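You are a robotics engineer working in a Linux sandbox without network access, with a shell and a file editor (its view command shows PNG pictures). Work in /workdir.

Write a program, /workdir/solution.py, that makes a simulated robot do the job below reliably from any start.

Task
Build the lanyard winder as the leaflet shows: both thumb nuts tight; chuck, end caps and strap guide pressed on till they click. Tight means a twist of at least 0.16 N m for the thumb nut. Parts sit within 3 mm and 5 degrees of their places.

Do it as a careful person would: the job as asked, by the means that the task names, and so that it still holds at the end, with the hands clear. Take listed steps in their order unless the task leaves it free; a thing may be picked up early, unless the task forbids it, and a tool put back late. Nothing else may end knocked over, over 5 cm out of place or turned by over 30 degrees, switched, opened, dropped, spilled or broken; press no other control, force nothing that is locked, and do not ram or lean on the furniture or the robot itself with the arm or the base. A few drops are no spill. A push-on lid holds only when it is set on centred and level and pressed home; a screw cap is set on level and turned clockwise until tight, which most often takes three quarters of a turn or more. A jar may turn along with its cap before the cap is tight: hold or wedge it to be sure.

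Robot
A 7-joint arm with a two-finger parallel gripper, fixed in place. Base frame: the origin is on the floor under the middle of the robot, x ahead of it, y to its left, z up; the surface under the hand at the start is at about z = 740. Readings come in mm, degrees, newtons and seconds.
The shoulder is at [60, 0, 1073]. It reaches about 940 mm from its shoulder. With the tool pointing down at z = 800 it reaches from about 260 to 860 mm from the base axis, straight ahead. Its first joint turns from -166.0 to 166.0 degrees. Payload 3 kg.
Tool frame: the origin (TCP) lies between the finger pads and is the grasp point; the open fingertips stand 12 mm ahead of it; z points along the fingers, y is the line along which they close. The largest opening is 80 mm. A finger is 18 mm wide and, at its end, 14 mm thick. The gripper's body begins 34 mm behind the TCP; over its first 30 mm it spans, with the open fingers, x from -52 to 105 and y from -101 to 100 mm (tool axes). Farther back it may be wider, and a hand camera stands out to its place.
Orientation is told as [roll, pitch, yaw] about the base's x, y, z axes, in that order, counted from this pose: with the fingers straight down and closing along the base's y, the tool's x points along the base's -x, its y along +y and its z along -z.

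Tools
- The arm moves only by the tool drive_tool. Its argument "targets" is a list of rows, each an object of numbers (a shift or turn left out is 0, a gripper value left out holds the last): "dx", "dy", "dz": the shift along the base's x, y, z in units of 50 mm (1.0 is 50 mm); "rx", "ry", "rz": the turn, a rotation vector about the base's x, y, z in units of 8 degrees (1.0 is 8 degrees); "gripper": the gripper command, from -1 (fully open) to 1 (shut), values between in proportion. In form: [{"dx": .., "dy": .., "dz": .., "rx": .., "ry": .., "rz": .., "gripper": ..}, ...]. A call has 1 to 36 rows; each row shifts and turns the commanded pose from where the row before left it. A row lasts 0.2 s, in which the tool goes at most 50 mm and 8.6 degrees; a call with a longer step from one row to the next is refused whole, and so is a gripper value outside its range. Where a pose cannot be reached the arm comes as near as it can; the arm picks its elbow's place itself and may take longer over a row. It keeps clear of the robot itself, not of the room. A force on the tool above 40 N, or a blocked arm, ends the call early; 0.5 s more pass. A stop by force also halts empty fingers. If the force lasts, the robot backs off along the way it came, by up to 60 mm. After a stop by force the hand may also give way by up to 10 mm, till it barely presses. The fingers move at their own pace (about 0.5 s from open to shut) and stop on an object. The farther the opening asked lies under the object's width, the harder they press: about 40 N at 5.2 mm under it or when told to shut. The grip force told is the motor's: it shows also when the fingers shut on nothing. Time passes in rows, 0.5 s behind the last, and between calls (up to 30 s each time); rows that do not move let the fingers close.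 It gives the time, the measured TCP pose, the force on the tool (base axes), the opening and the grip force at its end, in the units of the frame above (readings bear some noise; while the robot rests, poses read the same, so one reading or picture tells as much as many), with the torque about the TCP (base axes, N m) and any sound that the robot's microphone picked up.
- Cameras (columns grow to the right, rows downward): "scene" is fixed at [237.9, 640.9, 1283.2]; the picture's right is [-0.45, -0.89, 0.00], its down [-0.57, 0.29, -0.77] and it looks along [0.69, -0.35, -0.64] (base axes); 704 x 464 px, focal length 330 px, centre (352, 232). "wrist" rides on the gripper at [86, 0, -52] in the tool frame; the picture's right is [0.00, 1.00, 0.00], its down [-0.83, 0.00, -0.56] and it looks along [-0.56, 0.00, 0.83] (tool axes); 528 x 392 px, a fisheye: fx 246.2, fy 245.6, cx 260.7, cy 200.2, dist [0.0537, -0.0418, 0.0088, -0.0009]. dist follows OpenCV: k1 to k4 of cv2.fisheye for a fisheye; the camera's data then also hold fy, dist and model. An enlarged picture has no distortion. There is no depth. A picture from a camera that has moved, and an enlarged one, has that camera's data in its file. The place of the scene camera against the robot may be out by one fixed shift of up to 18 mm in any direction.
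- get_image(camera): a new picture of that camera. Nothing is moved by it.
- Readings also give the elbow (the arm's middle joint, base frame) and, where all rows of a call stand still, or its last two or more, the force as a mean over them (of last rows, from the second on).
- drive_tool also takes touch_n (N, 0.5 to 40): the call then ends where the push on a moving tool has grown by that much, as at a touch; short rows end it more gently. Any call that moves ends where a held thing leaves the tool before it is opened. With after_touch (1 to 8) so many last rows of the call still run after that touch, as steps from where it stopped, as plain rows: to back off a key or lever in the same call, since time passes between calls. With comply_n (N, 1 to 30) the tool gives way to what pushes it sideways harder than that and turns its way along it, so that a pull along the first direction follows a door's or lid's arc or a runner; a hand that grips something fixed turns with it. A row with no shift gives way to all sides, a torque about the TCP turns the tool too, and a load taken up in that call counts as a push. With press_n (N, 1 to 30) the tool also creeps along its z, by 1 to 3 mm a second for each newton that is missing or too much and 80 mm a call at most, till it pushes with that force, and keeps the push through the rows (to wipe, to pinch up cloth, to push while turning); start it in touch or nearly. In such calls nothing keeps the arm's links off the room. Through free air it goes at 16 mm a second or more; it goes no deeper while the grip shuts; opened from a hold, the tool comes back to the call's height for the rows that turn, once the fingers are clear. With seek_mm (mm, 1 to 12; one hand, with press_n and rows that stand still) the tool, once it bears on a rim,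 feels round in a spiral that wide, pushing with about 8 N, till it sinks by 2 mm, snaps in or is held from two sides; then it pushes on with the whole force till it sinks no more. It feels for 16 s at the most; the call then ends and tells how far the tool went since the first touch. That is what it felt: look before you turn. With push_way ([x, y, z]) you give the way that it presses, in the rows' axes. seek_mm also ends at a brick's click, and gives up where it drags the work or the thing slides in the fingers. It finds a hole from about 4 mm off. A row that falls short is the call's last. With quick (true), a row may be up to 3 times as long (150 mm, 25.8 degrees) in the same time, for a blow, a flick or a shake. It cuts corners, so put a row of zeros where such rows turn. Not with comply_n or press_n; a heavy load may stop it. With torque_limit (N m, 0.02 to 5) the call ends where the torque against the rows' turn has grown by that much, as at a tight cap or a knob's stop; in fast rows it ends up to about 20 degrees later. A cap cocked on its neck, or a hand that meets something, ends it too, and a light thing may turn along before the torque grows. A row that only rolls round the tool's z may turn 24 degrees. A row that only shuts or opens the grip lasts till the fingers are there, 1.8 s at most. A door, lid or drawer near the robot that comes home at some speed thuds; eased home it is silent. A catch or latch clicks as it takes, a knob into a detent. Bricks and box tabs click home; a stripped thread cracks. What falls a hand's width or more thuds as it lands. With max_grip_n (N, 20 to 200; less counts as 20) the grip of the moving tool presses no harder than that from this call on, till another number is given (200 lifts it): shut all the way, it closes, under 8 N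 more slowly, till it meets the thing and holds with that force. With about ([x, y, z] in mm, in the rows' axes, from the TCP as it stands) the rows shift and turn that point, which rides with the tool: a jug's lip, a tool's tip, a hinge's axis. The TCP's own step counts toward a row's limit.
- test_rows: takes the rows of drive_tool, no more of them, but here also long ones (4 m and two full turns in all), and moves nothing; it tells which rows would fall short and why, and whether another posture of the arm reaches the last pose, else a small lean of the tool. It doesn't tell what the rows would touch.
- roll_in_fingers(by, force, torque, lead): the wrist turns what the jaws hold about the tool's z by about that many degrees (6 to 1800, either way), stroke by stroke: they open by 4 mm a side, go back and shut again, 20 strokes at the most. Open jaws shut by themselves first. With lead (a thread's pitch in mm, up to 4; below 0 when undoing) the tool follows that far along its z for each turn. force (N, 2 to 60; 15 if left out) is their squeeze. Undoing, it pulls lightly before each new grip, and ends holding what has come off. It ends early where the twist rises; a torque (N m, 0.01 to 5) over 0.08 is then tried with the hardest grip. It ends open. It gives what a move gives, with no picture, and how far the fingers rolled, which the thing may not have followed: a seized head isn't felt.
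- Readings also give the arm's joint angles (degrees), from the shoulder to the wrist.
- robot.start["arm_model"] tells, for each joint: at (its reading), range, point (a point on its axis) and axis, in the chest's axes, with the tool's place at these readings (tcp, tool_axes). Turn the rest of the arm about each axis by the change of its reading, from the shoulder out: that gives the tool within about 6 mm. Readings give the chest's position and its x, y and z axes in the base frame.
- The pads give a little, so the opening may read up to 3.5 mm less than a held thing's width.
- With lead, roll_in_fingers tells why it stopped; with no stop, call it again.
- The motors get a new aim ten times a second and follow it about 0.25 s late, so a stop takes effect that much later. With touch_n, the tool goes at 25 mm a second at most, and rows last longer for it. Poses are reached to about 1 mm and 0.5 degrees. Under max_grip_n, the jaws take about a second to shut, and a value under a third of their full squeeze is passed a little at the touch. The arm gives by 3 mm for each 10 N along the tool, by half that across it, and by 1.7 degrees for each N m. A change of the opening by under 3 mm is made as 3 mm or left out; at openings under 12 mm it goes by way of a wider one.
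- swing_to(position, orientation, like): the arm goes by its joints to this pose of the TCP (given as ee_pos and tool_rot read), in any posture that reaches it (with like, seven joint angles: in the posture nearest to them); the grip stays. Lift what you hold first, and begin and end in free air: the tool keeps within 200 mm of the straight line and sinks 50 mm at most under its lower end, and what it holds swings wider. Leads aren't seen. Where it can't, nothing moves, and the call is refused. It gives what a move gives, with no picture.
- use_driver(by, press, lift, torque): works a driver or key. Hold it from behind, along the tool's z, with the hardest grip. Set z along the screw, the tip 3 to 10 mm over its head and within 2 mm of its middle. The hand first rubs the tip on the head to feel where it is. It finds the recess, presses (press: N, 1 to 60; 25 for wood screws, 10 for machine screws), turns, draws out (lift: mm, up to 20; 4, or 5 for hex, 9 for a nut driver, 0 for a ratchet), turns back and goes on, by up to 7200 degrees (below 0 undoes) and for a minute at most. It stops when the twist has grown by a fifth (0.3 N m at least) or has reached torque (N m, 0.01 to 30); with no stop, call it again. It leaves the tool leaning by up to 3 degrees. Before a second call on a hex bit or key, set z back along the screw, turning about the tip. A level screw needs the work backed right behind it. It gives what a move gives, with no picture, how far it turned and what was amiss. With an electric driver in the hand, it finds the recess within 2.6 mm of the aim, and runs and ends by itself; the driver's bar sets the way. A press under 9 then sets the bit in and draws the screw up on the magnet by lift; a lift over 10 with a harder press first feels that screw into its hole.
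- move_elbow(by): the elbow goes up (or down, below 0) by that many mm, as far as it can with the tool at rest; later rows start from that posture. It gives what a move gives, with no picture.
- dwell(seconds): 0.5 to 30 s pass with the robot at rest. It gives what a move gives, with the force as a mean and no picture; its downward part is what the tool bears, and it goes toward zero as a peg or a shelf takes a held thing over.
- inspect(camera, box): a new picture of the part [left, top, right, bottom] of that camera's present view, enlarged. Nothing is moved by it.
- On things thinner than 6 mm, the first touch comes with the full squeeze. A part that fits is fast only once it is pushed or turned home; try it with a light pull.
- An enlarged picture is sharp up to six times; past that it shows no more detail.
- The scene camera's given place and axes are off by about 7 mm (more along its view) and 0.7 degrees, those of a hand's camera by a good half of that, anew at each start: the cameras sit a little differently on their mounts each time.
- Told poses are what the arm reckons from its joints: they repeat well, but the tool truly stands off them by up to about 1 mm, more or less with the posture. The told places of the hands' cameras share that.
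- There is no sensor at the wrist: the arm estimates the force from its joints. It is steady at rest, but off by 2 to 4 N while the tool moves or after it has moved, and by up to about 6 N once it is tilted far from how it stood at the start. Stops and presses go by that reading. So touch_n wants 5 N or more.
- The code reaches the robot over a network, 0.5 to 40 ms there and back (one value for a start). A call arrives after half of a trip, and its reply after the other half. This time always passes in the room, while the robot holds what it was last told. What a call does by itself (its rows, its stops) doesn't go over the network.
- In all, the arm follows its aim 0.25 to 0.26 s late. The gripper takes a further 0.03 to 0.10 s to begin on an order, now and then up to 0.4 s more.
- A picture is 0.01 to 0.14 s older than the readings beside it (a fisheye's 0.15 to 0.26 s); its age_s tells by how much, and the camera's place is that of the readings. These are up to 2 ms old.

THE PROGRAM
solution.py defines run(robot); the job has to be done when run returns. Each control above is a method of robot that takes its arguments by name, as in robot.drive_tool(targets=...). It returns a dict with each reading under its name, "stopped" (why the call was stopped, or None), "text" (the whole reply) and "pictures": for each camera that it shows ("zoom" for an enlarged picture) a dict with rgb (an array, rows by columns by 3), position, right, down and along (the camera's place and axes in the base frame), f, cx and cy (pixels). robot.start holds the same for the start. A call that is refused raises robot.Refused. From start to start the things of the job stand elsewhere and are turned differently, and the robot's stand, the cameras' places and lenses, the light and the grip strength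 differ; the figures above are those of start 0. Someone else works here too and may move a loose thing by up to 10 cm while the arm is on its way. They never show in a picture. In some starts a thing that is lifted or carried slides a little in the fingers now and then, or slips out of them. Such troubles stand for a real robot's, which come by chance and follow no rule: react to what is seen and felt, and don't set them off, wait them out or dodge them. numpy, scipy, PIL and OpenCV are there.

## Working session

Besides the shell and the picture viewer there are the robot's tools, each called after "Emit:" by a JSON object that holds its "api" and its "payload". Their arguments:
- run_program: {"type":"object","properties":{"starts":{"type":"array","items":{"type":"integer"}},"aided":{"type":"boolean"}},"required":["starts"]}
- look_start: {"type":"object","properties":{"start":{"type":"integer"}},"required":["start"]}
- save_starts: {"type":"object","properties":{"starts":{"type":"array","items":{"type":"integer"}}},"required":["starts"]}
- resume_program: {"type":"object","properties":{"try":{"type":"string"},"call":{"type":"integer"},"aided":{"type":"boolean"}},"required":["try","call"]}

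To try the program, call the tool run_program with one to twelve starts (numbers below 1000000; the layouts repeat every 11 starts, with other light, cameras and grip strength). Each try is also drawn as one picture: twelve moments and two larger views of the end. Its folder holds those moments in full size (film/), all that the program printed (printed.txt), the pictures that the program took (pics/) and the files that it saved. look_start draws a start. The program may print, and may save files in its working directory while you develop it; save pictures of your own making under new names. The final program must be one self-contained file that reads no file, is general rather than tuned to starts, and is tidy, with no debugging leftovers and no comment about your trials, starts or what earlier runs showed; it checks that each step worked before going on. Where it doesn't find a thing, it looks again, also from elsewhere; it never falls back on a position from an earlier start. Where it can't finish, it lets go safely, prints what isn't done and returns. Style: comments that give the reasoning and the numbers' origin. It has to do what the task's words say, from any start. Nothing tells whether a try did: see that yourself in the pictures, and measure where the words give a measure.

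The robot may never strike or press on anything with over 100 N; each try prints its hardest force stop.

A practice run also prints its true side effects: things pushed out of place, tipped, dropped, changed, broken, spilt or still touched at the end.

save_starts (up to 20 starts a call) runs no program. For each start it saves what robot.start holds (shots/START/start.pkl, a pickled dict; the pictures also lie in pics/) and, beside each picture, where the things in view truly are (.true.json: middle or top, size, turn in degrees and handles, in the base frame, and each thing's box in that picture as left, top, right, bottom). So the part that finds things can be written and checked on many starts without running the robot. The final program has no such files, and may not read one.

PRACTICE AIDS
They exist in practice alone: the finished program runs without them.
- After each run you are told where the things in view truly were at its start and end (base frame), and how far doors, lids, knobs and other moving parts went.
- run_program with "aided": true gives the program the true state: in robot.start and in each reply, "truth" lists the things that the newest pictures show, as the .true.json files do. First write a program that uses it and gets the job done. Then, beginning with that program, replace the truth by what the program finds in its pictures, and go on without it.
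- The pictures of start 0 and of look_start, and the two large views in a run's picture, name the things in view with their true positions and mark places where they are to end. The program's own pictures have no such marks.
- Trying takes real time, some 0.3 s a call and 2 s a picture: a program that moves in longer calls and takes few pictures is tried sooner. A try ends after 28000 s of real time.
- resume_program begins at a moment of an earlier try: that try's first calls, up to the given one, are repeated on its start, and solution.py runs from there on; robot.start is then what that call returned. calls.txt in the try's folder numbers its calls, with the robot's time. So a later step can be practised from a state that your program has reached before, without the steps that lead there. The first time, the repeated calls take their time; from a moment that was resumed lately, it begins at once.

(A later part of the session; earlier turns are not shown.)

View /workdir/v/a.png

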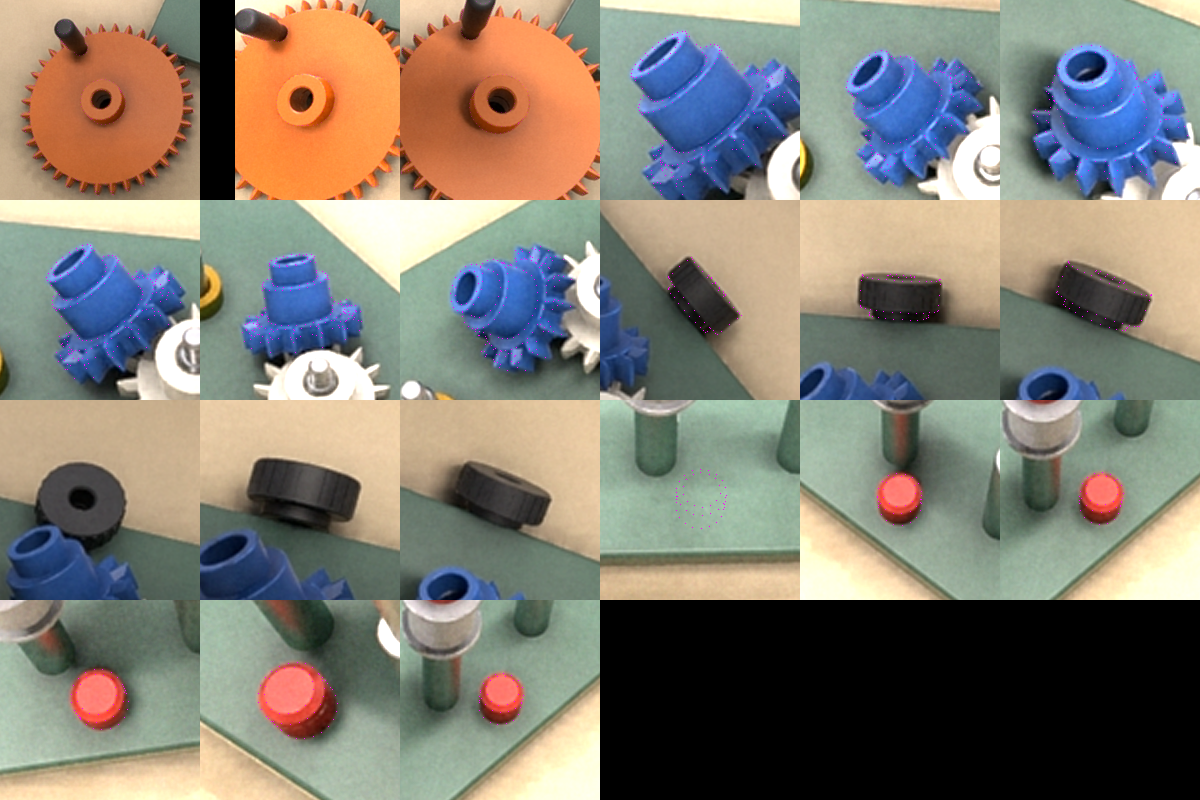

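```bash
cd /workdir && wc -l src/*.py && cat src/10_head.py src/20_shapes.py
```

```text
    82 src/10_head.py
   201 src/20_shapes.py
   176 src/30_vision.py
   164 src/40_scene.py
   289 src/50_finding.py
   133 src/60_arm.py
   360 src/70_plans.py
   529 src/80_job.py
  1934 total
"""Builds the lanyard winder as its leaflet shows."""
import copy
import itertools
import math

import cv2
import numpy as np
from scipy.ndimage import map_coordinates, maximum_filter
from scipy.spatial.distance import cdist
from scipy.spatial.transform import Rotation

TABLE = 740.0

# ---------------------------------------------------------------- poses
# A pose is a 4 x 4 matrix, in mm. Angles are in degrees throughout.


def shift(x=0.0, y=0.0, z=0.0):
    pose = np.eye(4)
    pose[:3, 3] = x, y, z
    return pose


def turn(x=0.0, y=0.0, z=0.0):
    """The pose that turns by this rotation vector."""
    pose = np.eye(4)
    pose[:3, :3] = cv2.Rodrigues(np.radians([x, y, z]).astype(float))[0]
    return pose


def inverse(pose):
    out = np.eye(4)
    out[:3, :3] = pose[:3, :3].T
    out[:3, 3] = -pose[:3, :3].T @ pose[:3, 3]
    return out


def apply(pose, points):
    return np.asarray(points, float) @ pose[:3, :3].T + pose[:3, 3]


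def rotation_vector(pose):
    return Rotation.from_matrix(pose[:3, :3]).as_rotvec(degrees=True)


def difference(start, goal):
    """The shift and the rotation vector, in base axes, that lead from one pose to another."""
    return goal[:3, 3] - start[:3, 3], rotation_vector(goal @ inverse(start))


def between(start, goal, share):
    step, spin = difference(start, goal)
    pose = turn(*spin * share) @ start
    pose[:3, 3] = start[:3, 3] + step * share
    return pose


def moved_to(pose, point):
    out = pose.copy()
    out[:3, 3] = point
    return out


def heading(vector):
    return math.degrees(math.atan2(vector[1], vector[0]))


def wrap(angle, period=360.0):
    return (angle + period / 2) % period - period / 2


def tilt_of(pose):
    return math.degrees(math.acos(np.clip(pose[2, 2], -1, 1)))


DOWN = np.diag([-1.0, 1.0, -1.0, 1.0])


def tool_pose(point, yaw, lean=0.0):
    """Fingers down at yaw, then leant about their closing line; a lean above 0 lifts the camera."""
    return shift(*point) @ turn(z=yaw) @ turn(y=lean) @ DOWN


# ---------------------------------------------------------------- shapes
# All sizes were measured on enlarged pictures of the kit, from several sides.


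def line(a, b, spacing):
    """Points along a straight edge and its direction at each."""
    length = np.linalg.norm(b - a)
    count = int(np.clip(length / spacing, 2, 40))
    return a + np.outer((np.arange(count) + 0.5) / count, b - a), np.tile((b - a) / length, (count, 1))


class Solid:
    """A turned body, or with `longer` a block, given by (height, radius or half width) pairs.

    `longer` is how much more a block's half length along y is than its half width. `mouth` is the
    radius of a hole in the top face and `socket` that of one in the bottom face. The rims at the
    `soft` entries are too rounded or hidden to be looked for.
    """

    def __init__(self, profile, at=(0, 0), longer=None, mouth=0.0, socket=0.0, soft=()):
        self.z, self.r = np.array(profile, float).T
        self.at = np.array([at[0], at[1], 0.0])
        self.longer, self.mouth, self.socket, self.soft = longer, mouth, socket, soft

    def placed(self, x, y, z):
        solid = copy.copy(self)
        solid.at, solid.z = self.at + (x, y, 0), self.z + z
        return solid

    def across(self, points):
        x, y = points[..., 0] - self.at[0], points[..., 1] - self.at[1]
        if self.longer is None:
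            return np.hypot(x, y)
        return np.maximum(abs(x), abs(y) - self.longer)

    def contains(self, points, skin=0.15):
        z = points[..., 2]
        radius = np.interp(z, self.z + np.arange(len(self.z)) * 1e-6, self.r)
        return (z > self.z[0] + skin) & (z < self.z[-1] - skin) & (self.across(points) < radius - skin)

    def rim(self, z, r, count):
        if self.longer is None:
            a = np.arange(count) * 2 * np.pi / count
            return np.c_[r * np.cos(a), r * np.sin(a), np.full(count, z)] + self.at
        return np.array([[i * r, j * (r + self.longer), z] for i, j in ((1, 1), (-1, 1), (-1, -1), (1, -1))]) + self.at

    def hull(self):
        return np.vstack([self.rim(z, r, 24) for z, r in zip(self.z, self.r)])

    def cloud(self):
        """Points on its surface, at most 10 mm apart, to keep the hand away from."""
        levels = [(z, r) for z, r in zip(self.z, self.r)]
        levels += [(z, np.interp(z, self.z, self.r)) for z in np.arange(self.z[0] + 10, self.z[-1] - 4, 10)]
        rims = [self.rim(z, r, int(8 + r)) for z, r in levels]
        if self.longer is not None:
            rims += [line(rim[j - 1], rim[j], 8)[0] for rim in rims for j in range(4)]
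        return np.vstack(rims)

    def edges(self, eye, spacing):
        """Points and directions along the rims and, as seen from `eye`, the flanks."""
        pieces = [(np.zeros((0, 3)), np.zeros((0, 3)))]

        def circle(z, r):
            ring = self.rim(z, r, int(np.clip(6.3 * r / spacing, 12, 90)))
            return ring, np.cross([0, 0, 1 / r], ring - self.at)

        for i, (z, r) in enumerate(zip(self.z, self.r)):
            flank = i > 0 and z - self.z[i - 1] > 1.9 and r == self.r[i - 1]
            if self.longer is None:
                if i not in self.soft:
                    pieces.append(circle(z, r))
                sight = eye - self.at
                if flank and np.hypot(*sight[:2]) > r:
                    spread = math.acos(r / np.hypot(*sight[:2]))
                    for a in math.atan2(sight[1], sight[0]) + np.array([-spread, spread]):
                        foot = self.at + [r * math.cos(a), r * math.sin(a), self.z[i - 1]]
                        pieces.append(line(foot, foot + [0, 0, z - self.z[i - 1]], spacing))
            else:
                corners = self.rim(z, r, 4)
                for j in range(4):
                    if i not in self.soft:
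                        pieces.append(line(corners[j], corners[j - 1], spacing))
                    if flank:
                        pieces.append(line(corners[j], corners[j] - [0, 0, z - self.z[i - 1]], spacing))
        pieces += [circle(z, r) for z, r in ((self.z[-1], self.mouth), (self.z[0], self.socket)) if r]
        return np.vstack([p[0] for p in pieces]), np.vstack([p[1] for p in pieces])


class Lines:
    """Straight edges, given by their ends, that hide nothing."""

    def __init__(self, ends):
        self.ends = np.array(ends, float)
        self.at = self.ends.mean((0, 1))

    def contains(self, points):
        return np.zeros(points.shape[:-1], bool)

    def edges(self, eye, spacing):
        pieces = [line(a, b, spacing) for a, b in self.ends]
        return np.vstack([p[0] for p in pieces]), np.vstack([p[1] for p in pieces])


class Teeth(Lines):
    """A gear's teeth, 10 mm high, the first along x. Each has a ridge, eaves 3 mm lower and a narrow tip."""

    def __init__(self, count, root, tip):
        tooth = np.array([[(root, 0, 10), (tip, 0, 10)], [(tip, 0, 1), (tip, 0, 9)],
                          [(root, 2.3, 7), (tip, 0.6, 8)], [(root, -2.3, 7), (tip, -0.6, 8)]])
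        super().__init__(np.vstack([apply(turn(z=360 * k / count), tooth) for k in range(count)]))
        self.count = count

    def hull(self):
        return self.ends[1::4].reshape(-1, 3)

    def cloud(self):
        return self.ends[:, 1]


# The base plate's frame: x along it from the crank's end, y toward the leaflet, z up from the table.
PLATE_HALF = (174.5, 64.5)
PLATE_TOP = 14.0
GEAR_POSTS = [(-110.4, 0.0), (-31.8, 0.0), (13.9, 0.0)]
ROLLER_POSTS = [(77.0, -30.0), (101.0, 28.0), (125.0, -30.0)]
GUIDE_POST = (152.9, 28.0)
PLATE = (
    [Solid([(0, PLATE_HALF[0]), (PLATE_TOP, PLATE_HALF[0])], longer=PLATE_HALF[1] - PLATE_HALF[0], soft=(0,))]
    + [Solid([(14, 6), (48.3, 6), (49.5, 4), (60.8, 4), (61.8, 3)], at, soft=(0, 2, 3)) for at in GEAR_POSTS[:2]]
    + [Solid([(14, 6), (47, 6), (49, 4)], GEAR_POSTS[2], soft=(0,))]
    + [Solid([(14, 7), (71.5, 7), (72, 4), (108.8, 4), (110, 2.85)], at, soft=(0, 2)) for at in ROLLER_POSTS]
    + [Solid([(14, 7.8), (60, 7.8), (60, 5), (67.8, 5), (70, 3.6)], GUIDE_POST, longer=0, soft=(0,))])

PLATE_CLOUD = np.vstack([solid.cloud() for solid in PLATE[1:]] + [
    [(x, y, PLATE_TOP) for x in np.linspace(-175, 175, 36) for y in np.linspace(-65, 65, 14)]])

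# The leaflet's frame: x along its lower edge from the middle, y toward its back. It is 420 x 300 mm,
# leans back by 28.6 degrees on a foot as deep as it leans, and is ruled into 4 x 3 fields.
LEAFLET_FACE = shift(z=2) @ turn(x=-28.6)
LEAFLET_RULES = Lines(apply(
    LEAFLET_FACE, [[(x, 0, 6), (x, 0, 270)] for x in (-210, -202, -101, 0, 101, 202, 210)]
    + [[(-202, 0, z), (202, 0, z)] for z in (-1, 7, 95, 183, 271)]))
LEAFLET_CLOUD = np.vstack([
    apply(LEAFLET_FACE, [(x, 3, z) for x in np.linspace(-208, 208, 43) for z in np.linspace(0, 300, 31)]),
    [(x, y, -1) for x in (-208, 208) for y in np.linspace(5, 165, 17)]])
TABLE_END = Lines([[(0, -280, 0), (0, 0, 0)], [(0, 0, 0), (0, 280, 0)]])


class Kind:
    """A kind of part. Its frame has z up along its axis from its foot, as it sits on the winder.

    `tint` is its colour against the table's (see `Sighting`) as (palest, deepest, tolerance), and `light`
    the range of its top's lightness. `period` is the turn about z after which it looks the same (0 if round), `lying` the
    tilt at which it rests on its side; `either_way` tells that it has no top and bottom.
    """

    def __init__(self, name, solids, tint, light=(-9, 9), teeth=None, period=0.0, lying=90.0, either_way=False):
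        self.name, self.solids, self.teeth, self.tint, self.light = name, solids, teeth, tint, light
        self.period, self.lying, self.either_way = period, lying, either_way
        self.tilts = (0, lying, 180)[:3 - either_way] if lying else (0,)
        self.shapes = solids + [teeth] * bool(teeth)
        self.hulls = [shape.hull() for shape in self.shapes]
        self.cloud = np.vstack([shape.cloud() for shape in self.shapes])
        self.hull = np.vstack(self.hulls)
        self.height = self.hull[:, 2].max()
        self.radius = np.hypot(*self.hull[:, :2].T).max()
        self.middle = np.array([0, 0, self.height / 2])

    def resting(self, place, yaw, tilt=0.0):
        """Its pose with its middle straight over `place`, a point of the surface that bears it."""
        pose = turn(z=yaw) @ turn(y=tilt) @ shift(*-self.middle)
        return shift(*place) @ shift(z=-apply(pose, self.hull)[:, 2].min()) @ pose


def wheel(root, *spigot):
    return Solid([(0, root), (10, root), (10, 12.9), (24, 12.9), *spigot], mouth=6.3, socket=6.3, soft=(0,))


GREY = ((-0.06, 0.125), (-0.14, 0.28), 0.055)
HANDLE = Solid([(10, 4.8), (17, 4.8), (20, 6.2), (48, 6.2), (50, 4.2)], (-43, 0), soft=(1, 2, 3))
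BUSH = Kind('brass bush', [Solid([(0, 10.85), (11, 10.85)], mouth=7.0, socket=7.0)],
            ((0.03, -0.26), (0.27, -1.2), 0.14), either_way=True)
CRANK = Kind('crank wheel', [wheel(50.2), HANDLE], ((0.28, -0.02), (0.72, -1.0), 0.12),
             teeth=Teeth(36, 50.2, 56.5), period=360, lying=None)
WHITE = Kind('white gear', [wheel(20.3)], ((-0.05, 0.095), (-0.11, 0.2), 0.045), (0.0, 9),
             teeth=Teeth(16, 20.3, 26.5), period=360 / 16, lying=134)
BLUE = Kind('blue gear', [wheel(17.4, (24, 8.8), (32, 8.8))], ((-0.19, 0.41), (-0.75, 0.82), 0.12),
            teeth=Teeth(14, 17.4, 23.5), period=360 / 14, lying=124)
NUT = Kind('thumb nut', [Solid([(0, 11), (3, 11), (3, 14.6), (14.6, 14.6), (15, 14.2)], mouth=5.1, socket=5.1,
                               soft=(1, 4))], GREY, (-9, -0.35))
CHUCK = Kind('chuck', [Solid([(0, 13), (21, 13)], socket=9.5), Solid([(21, 6.1), (42, 6.1)], longer=28.7)],
             ((0.04, -0.5), (0.17, -1.7), 0.11), period=180, lying=108)
ROLLER = Kind('roller', [Solid([(0, 13.5), (2.5, 13.5), (2.5, 11), (25.5, 11), (25.5, 13.5), (28, 13.5)],
                               mouth=5.2, socket=5.2)], GREY, (-0.4, 0.2), either_way=True)
CAP = Kind('end cap', [Solid([(0, 8), (12, 8), (14, 6)], socket=4.8)], ((0.46, -0.01), (0.95, 0.02), 0.17))
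GUIDE = Kind('strap guide', [Solid([(0, 10), (15, 10)], longer=0)] + [
    Solid([(15, 3.4), (42, 3.4)], (6.2 * i, 6.2 * j), longer=0, soft=(0,)) for i in (-1, 1) for j in (-1, 1)],
    ((-0.42, 0.11), (-1.3, 0.21), 0.11), period=90)
KINDS = [CRANK, CHUCK, WHITE, BLUE, GUIDE, ROLLER, NUT, BUSH, CAP]
```

```bash
cd /workdir && cat src/30_vision.py src/40_scene.py
```

```text
# ---------------------------------------------------------------- fitting shapes to pictures

# Where the readings put the hand's camera in the tool frame (columns: right, down, along).
TOLD_MOUNT = np.array([[0, -0.8271, -0.5621, 86.7], [1, 0, 0, 0], [0, -0.5621, 0.8271, -53.0], [0, 0, 0, 1]])


class View:
    """One picture of the hand's camera, with the tool's pose at that moment."""

    def __init__(self, picture, mount, opening):
        axes = np.array([picture['right'], picture['down'], picture['along']], float).T
        told = shift(*picture['position'])
        told[:3, :3] = Rotation.from_matrix(axes).as_matrix()
        self.tool = told @ inverse(TOLD_MOUNT)
        self.camera = self.tool @ mount
        self.opening = opening
        self.rgb = picture['rgb']
        self.focal = np.array([picture['f'], picture.get('fy', picture['f'])])
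        self.centre = np.array([picture['cx'], picture['cy']])
        self.fisheye = picture.get('dist') if picture.get('model') == 'fisheye' else None
        # The square root evens out the grain between light and dark areas.
        self.tone = cv2.GaussianBlur(np.sqrt(self.rgb.astype(np.float32) + 8) * 16, (0, 0), 0.8)
        self.fields = {}

    def pixels(self, local):
        """Where points given in the camera's frame appear."""
        if self.fisheye is None:
            return local[..., :2] / np.maximum(local[..., 2:], 1e-6) * self.focal + self.centre
        off = np.maximum(np.linalg.norm(local[..., :2], axis=-1, keepdims=True), 1e-9)
        angle = np.arctan2(off, local[..., 2:])
        bent = angle * (1 + sum(k * angle ** (2 * i + 2) for i, k in enumerate(self.fisheye)))
        return local[..., :2] / off * bent * self.focal + self.centre

    def project(self, points):
        return self.pixels(apply(inverse(self.camera), points))

    def inside(self, pixels, border=4):
        return np.all((pixels > border) & (pixels < np.array(self.rgb.shape[1::-1]) - border), axis=-1)

    def edge_field(self, blur):
        """Each pixel's edge direction as a doubled angle; its length nears 1 on any clear edge."""
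        if blur not in self.fields:
            gx, gy = (cv2.Sobel(self.tone, cv2.CV_32F, *d, scale=0.125) for d in ((1, 0), (0, 1)))
            xx, yy, xy = (gx * gx).sum(2), (gy * gy).sum(2), (gx * gy).sum(2)
            field = np.dstack([xx - yy, 2 * xy]) / (xx + yy + 6.0)[..., None]
            self.fields[blur] = cv2.GaussianBlur(field, (0, 0), blur) if blur else field
        return self.fields[blur]

    def find_edges(self, pixels, normals, reach):
        """For each pixel the nearest clear edge along its normal, and how far to trust it."""
        steps = np.arange(-reach - 1, reach + 1.01, 0.5)
        track = pixels[:, None] + normals[:, None] * steps[None, :, None] - 0.5
        tones = np.stack([map_coordinates(self.tone[..., c], [track[..., 1], track[..., 0]], order=1, mode='nearest')
                          for c in range(3)], -1)
        slope = np.linalg.norm(tones[:, 2:] - tones[:, :-2], axis=2)
        mid, steps = slope[:, 1:-1], steps[2:-2]
        merit = np.minimum(mid, 12) * (mid >= slope[:, 2:]) * (mid >= slope[:, :-2]) * np.exp(-(steps / reach) ** 2)
        best, row = merit.argmax(1), np.arange(len(pixels))
        before, peak, after = (slope[row, best + k] for k in range(3))
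        offset = steps[best] + np.clip(0.25 * (before - after) / np.minimum(before - 2 * peak + after, -1e-6), -1, 1)
        return pixels + normals * offset[:, None], np.minimum(peak / 8, 1) * (peak > 2.5) * (merit[row, best] > 0)


def finger_solids(opening):
    """The two fingers in the tool frame: pad and tip, then the part that widens toward the body."""
    return [Solid([(low, 9.5), (high, 9.5)], (0, side * (opening / 2 + inner + thick / 2)), longer=thick / 2 - 9.5)
            for side in (-1, 1) for low, high, inner, thick in ((-7, 12.2, 0, 15), (-20, -7, 8, 16), (-40, -20, 10, 18))]


class Outline:
    """The edges of a shape that a view shows, given the shape's pose and what may hide it."""

    def __init__(self, view, solids, pose, others=(), spacing=5.0):
        self.view = view
        eye = apply(inverse(pose), view.camera[:3, 3])
        millimetres = np.linalg.norm(eye - solids[0].at) / view.focal[0]
        parts = [solid.edges(eye, spacing * millimetres) for solid in solids]
        points, ways = (np.vstack([part[k] for part in parts]) for k in (0, 1))
        keep = view.inside(view.project(apply(pose, points)))
        points, ways = points[keep], ways[keep]
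        sight = eye - points
        length = np.linalg.norm(sight, axis=1, keepdims=True)
        reach = np.minimum(np.r_[np.geomspace(0.3, 12, 16), np.arange(15, 330, 4)], length)
        rays = points[:, None] + (sight / length)[:, None] * reach[..., None]
        seen = np.ones(len(points), bool)
        for group, place in [(solids, pose), (finger_solids(view.opening), view.tool), *others]:
            local = apply(inverse(place) @ pose, rays)
            for solid in group:
                seen[seen] = ~solid.contains(local[seen]).any(1)
        self.points, self.ways = points[seen], ways[seen]

    def trace(self, to_camera):
        """Pixels and normals of the edges under one pose in the camera's frame, or under many."""
        spin, place = np.swapaxes(to_camera[..., :3, :3], -1, -2), to_camera[..., None, :3, 3]
        pixels = self.view.pixels(self.points @ spin + place)
        along = self.view.pixels((self.points + 0.1 * self.ways) @ spin + place) - pixels
        along /= np.linalg.norm(along, axis=-1, keepdims=True) + 1e-12
        return pixels, np.stack([-along[..., 1], along[..., 0]], -1)

    def agreement(self, poses, blur=0.0):
        """How well the picture's edges run along the shape's: about 0 by chance, 1 at best."""
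        field, scores = self.view.edge_field(blur), []
        if not len(self.points):
            return np.zeros(len(poses))
        for first in range(0, len(poses), 500):
            pixels, normals = self.trace(inverse(self.view.camera) @ np.array(poses[first:first + 500]))
            u = np.clip(pixels[..., 0].astype(int), 0, field.shape[1] - 1)
            v = np.clip(pixels[..., 1].astype(int), 0, field.shape[0] - 1)
            nx, ny, found = normals[..., 0], normals[..., 1], field[v, u]
            scores.append(((found[..., 0] * (nx * nx - ny * ny) + found[..., 1] * 2 * nx * ny)
                           * self.view.inside(pixels, 1)).mean(1))
        return np.concatenate(scores)


def fit_edges(outlines_at, to_camera, spread, reaches):
    """Robust least squares of edge distances over some unknowns that start at 0.

    `outlines_at(x)` gives the outlines and `to_camera(x)` their poses in their cameras' frames;
    `spread` is how far each unknown is expected to be from 0, `reaches` the search widths in pixels.
    """
    spread = np.array(spread, float)
    x = np.zeros(len(spread))
    for round_, reach in enumerate(reaches):
        if round_ % 3 == 0:
            outlines = outlines_at(x)
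        found = []
        for outline, pose in zip(outlines, to_camera(x)):
            pixels, normals = outline.trace(pose)
            found.append((normals, *outline.view.find_edges(pixels, normals, reach)))

        def misses(values):
            return np.concatenate([((o.trace(pose)[0] - edge) * normals).sum(1)
                                   for o, pose, (normals, edge, _) in zip(outlines, to_camera(values), found)])

        miss, trust = misses(x), np.concatenate([f[2] for f in found])
        slopes = np.array([(misses(x + 0.01 * unit) - miss) / 0.01 for unit in np.eye(len(x))]).T
        step = np.zeros(len(x))
        for _ in range(6):
            # Neighbouring edge points err together, so each counts as 2 pixels uncertain.
            weight = trust / 4 / (1 + ((miss + slopes @ step) / (reach / 4)) ** 2)
            step = -np.linalg.solve(slopes.T @ (slopes * weight[:, None]) + np.diag(spread ** -2),
                                    slopes.T @ (weight * miss) + x / spread ** 2)
        x = x + step
    return x


def nudged(pose, x, pivot=(0, 0, 0), axes=np.eye(4)):
    """A pose shifted by x[:3] and turned by x[3:] about its point `pivot`, both along `axes`."""
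    frame = moved_to(axes, apply(pose, pivot))
    return frame @ shift(*x[:3]) @ turn(*x[3:]) @ inverse(frame) @ pose


def fit_pose(views, solids, pose, spread, others=(), pivot=(0, 0, 0), axes=np.eye(4), reaches=(8, 6, 4, 3, 2.5)):
    """The pose near `pose` at which the shape's edges lie on the pictures', and their agreement."""
    def at(x):
        return nudged(pose, x, pivot, axes)

    def outlines_at(x):
        return [Outline(view, solids, at(x), others) for view in views]

    best = fit_edges(outlines_at, lambda x: [inverse(view.camera) @ at(x) for view in views],
                     np.maximum(spread, 1e-4), reaches)
    return at(best), float(np.mean([o.agreement([at(best)])[0] for o in outlines_at(best)]))


def search_pose(view, solids, pose, ranges, others=(), pivot=(0, 0, 0), axes=np.eye(4), blur=2.0):
    """The best pose on a grid, and its score; `ranges` gives (half width, step) for each unknown to search."""
    grids = [np.arange(-round(r[0] / r[1]), round(r[0] / r[1]) + 1) * r[1] if r else [0.0] for r in ranges]
    turned = np.array([nudged(pose, (0, 0, 0, *spin), pivot, axes) for spin in itertools.product(*grids[3:])])
    steps = np.array(list(itertools.product(*grids[:3]))) @ axes[:3, :3].T
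    poses = np.repeat(turned, len(steps), 0)
    poses[:, :3, 3] += np.tile(steps, (len(turned), 1))
    scores = Outline(view, solids, pose, others, spacing=9.0).agreement(poses, blur)
    return poses[scores.argmax()], scores.max()

# ---------------------------------------------------------------- the arm's body

# Link lengths read off robot.start['arm_model']: shoulder to elbow, elbow to wrist, the wrist's offset
# from the tool's axis and that point's height over the TCP. The forearm's axis passes 12.1 degrees
# outside the elbow.
UPPER_ARM, FOREARM, WRIST_OFFSET, TOOL_LENGTH, FOREARM_SKEW = 326.6, 392.8, 88.0, 207.0, math.radians(12.1)

# The hand as boxes (x, y and z ranges in the tool frame), from the sizes given and from pictures of it: its
# body in three steps, the flange and the plug beside it, the block on its back, the camera and its bracket.
HAND = np.array([[(-21, 21), (-101, 101), (-60, -34)], [(-27, 27), (-103, 103), (-80, -60)],
                 [(-33, 33), (-104, 104), (-104, -80)], [(-46, 46), (-46, 46), (-160, -98)],
                 [(-24, 24), (40, 116), (-140, -70)], [(-52, -20), (-19, 19), (-78, -44)],
                 [(72, 110), (-18, 18), (-88, -48)], [(30, 92), (-8, 8), (-118, -70)]], float)


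def unit(vectors):
    return vectors / np.maximum(np.linalg.norm(vectors, axis=-1, keepdims=True), 1e-9)


def dot(a, b):
    return (a * b).sum(-1)


class Posture:
    """How the arm stands, with its elbow up, for each of some tool poses.

    The last joint turns 164 degrees either way from -45. A pose to work at keeps 16 degrees of that in hand,
    so that the poses which are passed on the way there (`passing`) still have 6.
    """

    def __init__(self, poses, shoulder, passing=False):
        across, closing, way, tcp = (poses[:, :3, k] for k in range(4))
        up = np.array([0, 0, 1.0])
        knuckle = tcp - TOOL_LENGTH * way
        offset = unit(knuckle - shoulder - way * dot(knuckle - shoulder, way)[:, None])
        # The wrist's offset lies in one plane with the forearm, which in turn depends on the wrist.
        for _ in range(14):
            wrist = knuckle - WRIST_OFFSET * offset
            span = np.linalg.norm(wrist - shoulder, axis=1)
            out = unit((wrist - shoulder) * [1, 1, 0])
            cosine = (FOREARM ** 2 + span ** 2 - UPPER_ARM ** 2) / (2 * FOREARM * span)
            slope = np.arcsin((shoulder[2] - wrist[:, 2]) / span) + np.arccos(np.clip(cosine, -1, 1))
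            forearm = out * np.cos(slope + FOREARM_SKEW)[:, None] - up * np.sin(slope + FOREARM_SKEW)[:, None]
            offset = unit(offset + 0.7 * (forearm - way * dot(forearm, way)[:, None]))
        self.elbow = wrist - FOREARM * (out * np.cos(slope)[:, None] - up * np.sin(slope)[:, None])
        left, hinge = np.cross(up, out), np.cross(way, offset)
        self.last_joint = wrap(np.degrees(np.arctan2(dot(offset, closing), -dot(offset, across))) + 45) - 45
        bend = np.degrees(np.arctan2(dot(forearm, offset), dot(forearm, way)))
        roll = np.degrees(np.arccos(np.clip(dot(-hinge, left), -1, 1)))
        # With the wrist nearly straight, or rolled past its side, the arm's control flips the forearm over.
        self.easy = ((span < UPPER_ARM + FOREARM - 4) & (span > 260) & (bend > 14) & (bend < 160)
                     & (roll < 95) & (abs(self.last_joint + 45) < 148 + 10 * passing))
        self.strain = (abs(self.last_joint + 20) / 40 + roll / 30 + np.maximum(45 - bend, 0) / 5
                       + np.maximum(span - 680, 0) / 7)
        # Balls round the wrist, the forearm (which bulges to the left) and the elbow.
        balls = [(knuckle + 35 * way, 56), (knuckle - 35 * way, 58), (wrist, 66), (wrist - 70 * hinge, 66),
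                 (self.elbow + 60 * left, 85), (self.elbow - 60 * left, 85)]
        balls += [(wrist - 60 * hinge - 90 * forearm, 62), (wrist - 40 * hinge - 180 * forearm, 70),
                  (wrist - 270 * forearm, 75)]
        self.centres = np.stack([ball[0] for ball in balls], 1)
        self.radii = np.array([ball[1] for ball in balls], float)


def box_corners(boxes):
    return np.array([list(itertools.product(*box)) for box in boxes])


HAND_CORNERS = box_corners(HAND)


def hand_boxes(opening, narrowest=None):
    """The two pads, the rest of the fingers and the hand, for all openings from `narrowest` on."""
    inner, outer = (opening if narrowest is None else narrowest) / 2, opening / 2
    fingers = [[(-9, 9), sorted((side * (inner + back), side * (outer + thick))), heights]
               for heights, back, thick in (((-7, 12.2), 0, 14.5), ((-16, -7), 6, 21), ((-34, -16), 10, 28))
               for side in (-1, 1)]
    return np.concatenate([fingers, HAND])


# ---------------------------------------------------------------- what stands where


class Part:
    """A part as it was seen. If it is `askew`, it may lean on something or lie on top of it."""

    def __init__(self, kind, pose, score=0.0, askew=False):
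        self.kind, self.score, self.askew = kind, score, askew
        self.put(pose)

    def put(self, pose):
        self.pose, self.middle, self.upright = pose, apply(pose, self.kind.middle), tilt_of(pose) < 20
        heights = apply(pose, self.kind.hull)[:, 2]
        self.bottom, self.top = heights.min(), heights.max()


class Scene:
    """What has been seen so far: the plate, the leaflet, the table's two ends and the parts."""

    def __init__(self, shoulder):
        self.shoulder = shoulder
        self.plate = self.leaflet = self.tint = None
        self.ends, self.mounted, self.loose = [], [], []
        self.winder = list(PLATE)  # The plate and the parts on it, as one shape.
        self.shunned = []  # Tool poses at which a grasp has failed.

    @property
    def table(self):
        return self.plate[2, 3]

    def unmounted(self):
        """The kinds of the parts that are still to be fitted, one entry for each part."""
        return [step.kind for step in STEPS[len(self.mounted):]]

    def within_ends(self, points):
        """How far points are from the nearer end of the table."""
        return np.min([(end[:3, 3] - points) @ end[:3, 0] for end in self.ends], 0)

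    def off_plate(self, points):
        return (abs(apply(inverse(self.plate), points)[..., :2]) - PLATE_HALF).max(-1)

    def surface_under(self, point):
        return np.array([point[0], point[1], self.table + PLATE_TOP * (self.off_plate(point) < 0)])

    def obstacles(self, without=None):
        """Points to keep clear of, and their thickness, leaving out the part or post that is aimed at."""
        clouds = [apply(self.plate, PLATE_CLOUD)]
        clouds += [apply(part.pose, part.kind.cloud) for part in self.mounted + self.loose if part is not without]
        points = np.vstack(clouds)
        if isinstance(without, tuple):
            points = points[np.linalg.norm(apply(inverse(self.plate), points)[:, :2] - without, axis=1) > 16]
        elif without is not None and without.kind is CRANK:
            points = np.vstack([points, apply(without.pose, HANDLE.cloud())])
        # The leaflet's points are 10 mm apart and 3 mm behind its face, and count as 5.5 mm thick.
        return (np.vstack([points, apply(self.leaflet, LEAFLET_CLOUD)]),
                np.r_[np.zeros(len(points)), np.full(len(LEAFLET_CLOUD), 5.5)])

    def clearance(self, poses, boxes, without=None, passing=False):
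        """For each tool pose the least gap that hand and arm leave, up to 25 mm; -99 if it is awkward."""
        poses, enough = np.asarray(poses), 25.0
        posture = Posture(poses, self.shoulder, passing)
        points, thickness = self.obstacles(without)
        middles, halves = boxes.mean(2), np.ptp(boxes, axis=2) / 2
        corners = box_corners(boxes)
        low, high = boxes[..., 0].min(0) - enough - 10, boxes[..., 1].max(0) + enough + 10
        gaps = np.full(len(poses), -99.0)
        for i in np.flatnonzero(posture.easy):
            hand, balls = apply(poses[i], corners), posture.centres[i]
            # A wall may stand at either end of the table, and its foot is found to about 10 mm.
            # The pads' height over the table is set with each grasp, so they are left out here.
            gap = min(enough, hand[2:, :, 2].min() - self.table, self.within_ends(hand).min() - 10,
                      (np.minimum(balls[:, 2] - self.table, self.within_ends(balls) - 10) - posture.radii).min())
            if gap > 0:
                local = apply(inverse(poses[i]), points)
                near = np.all((local > low) & (local < high), 1)
                if near.any():
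                    beyond = np.maximum(abs(local[near, None] - middles) - halves, 0)
                    gap = min(gap, (np.sqrt(dot(beyond, beyond).min(1)) - thickness[near]).min())
                high_up = points[:, 2] > (balls[:, 2] - posture.radii).min() - enough
                if high_up.any():
                    gap = min(gap, (cdist(points[high_up], balls) - posture.radii - thickness[high_up, None]).min())
            gaps[i] = gap
        return gaps
```

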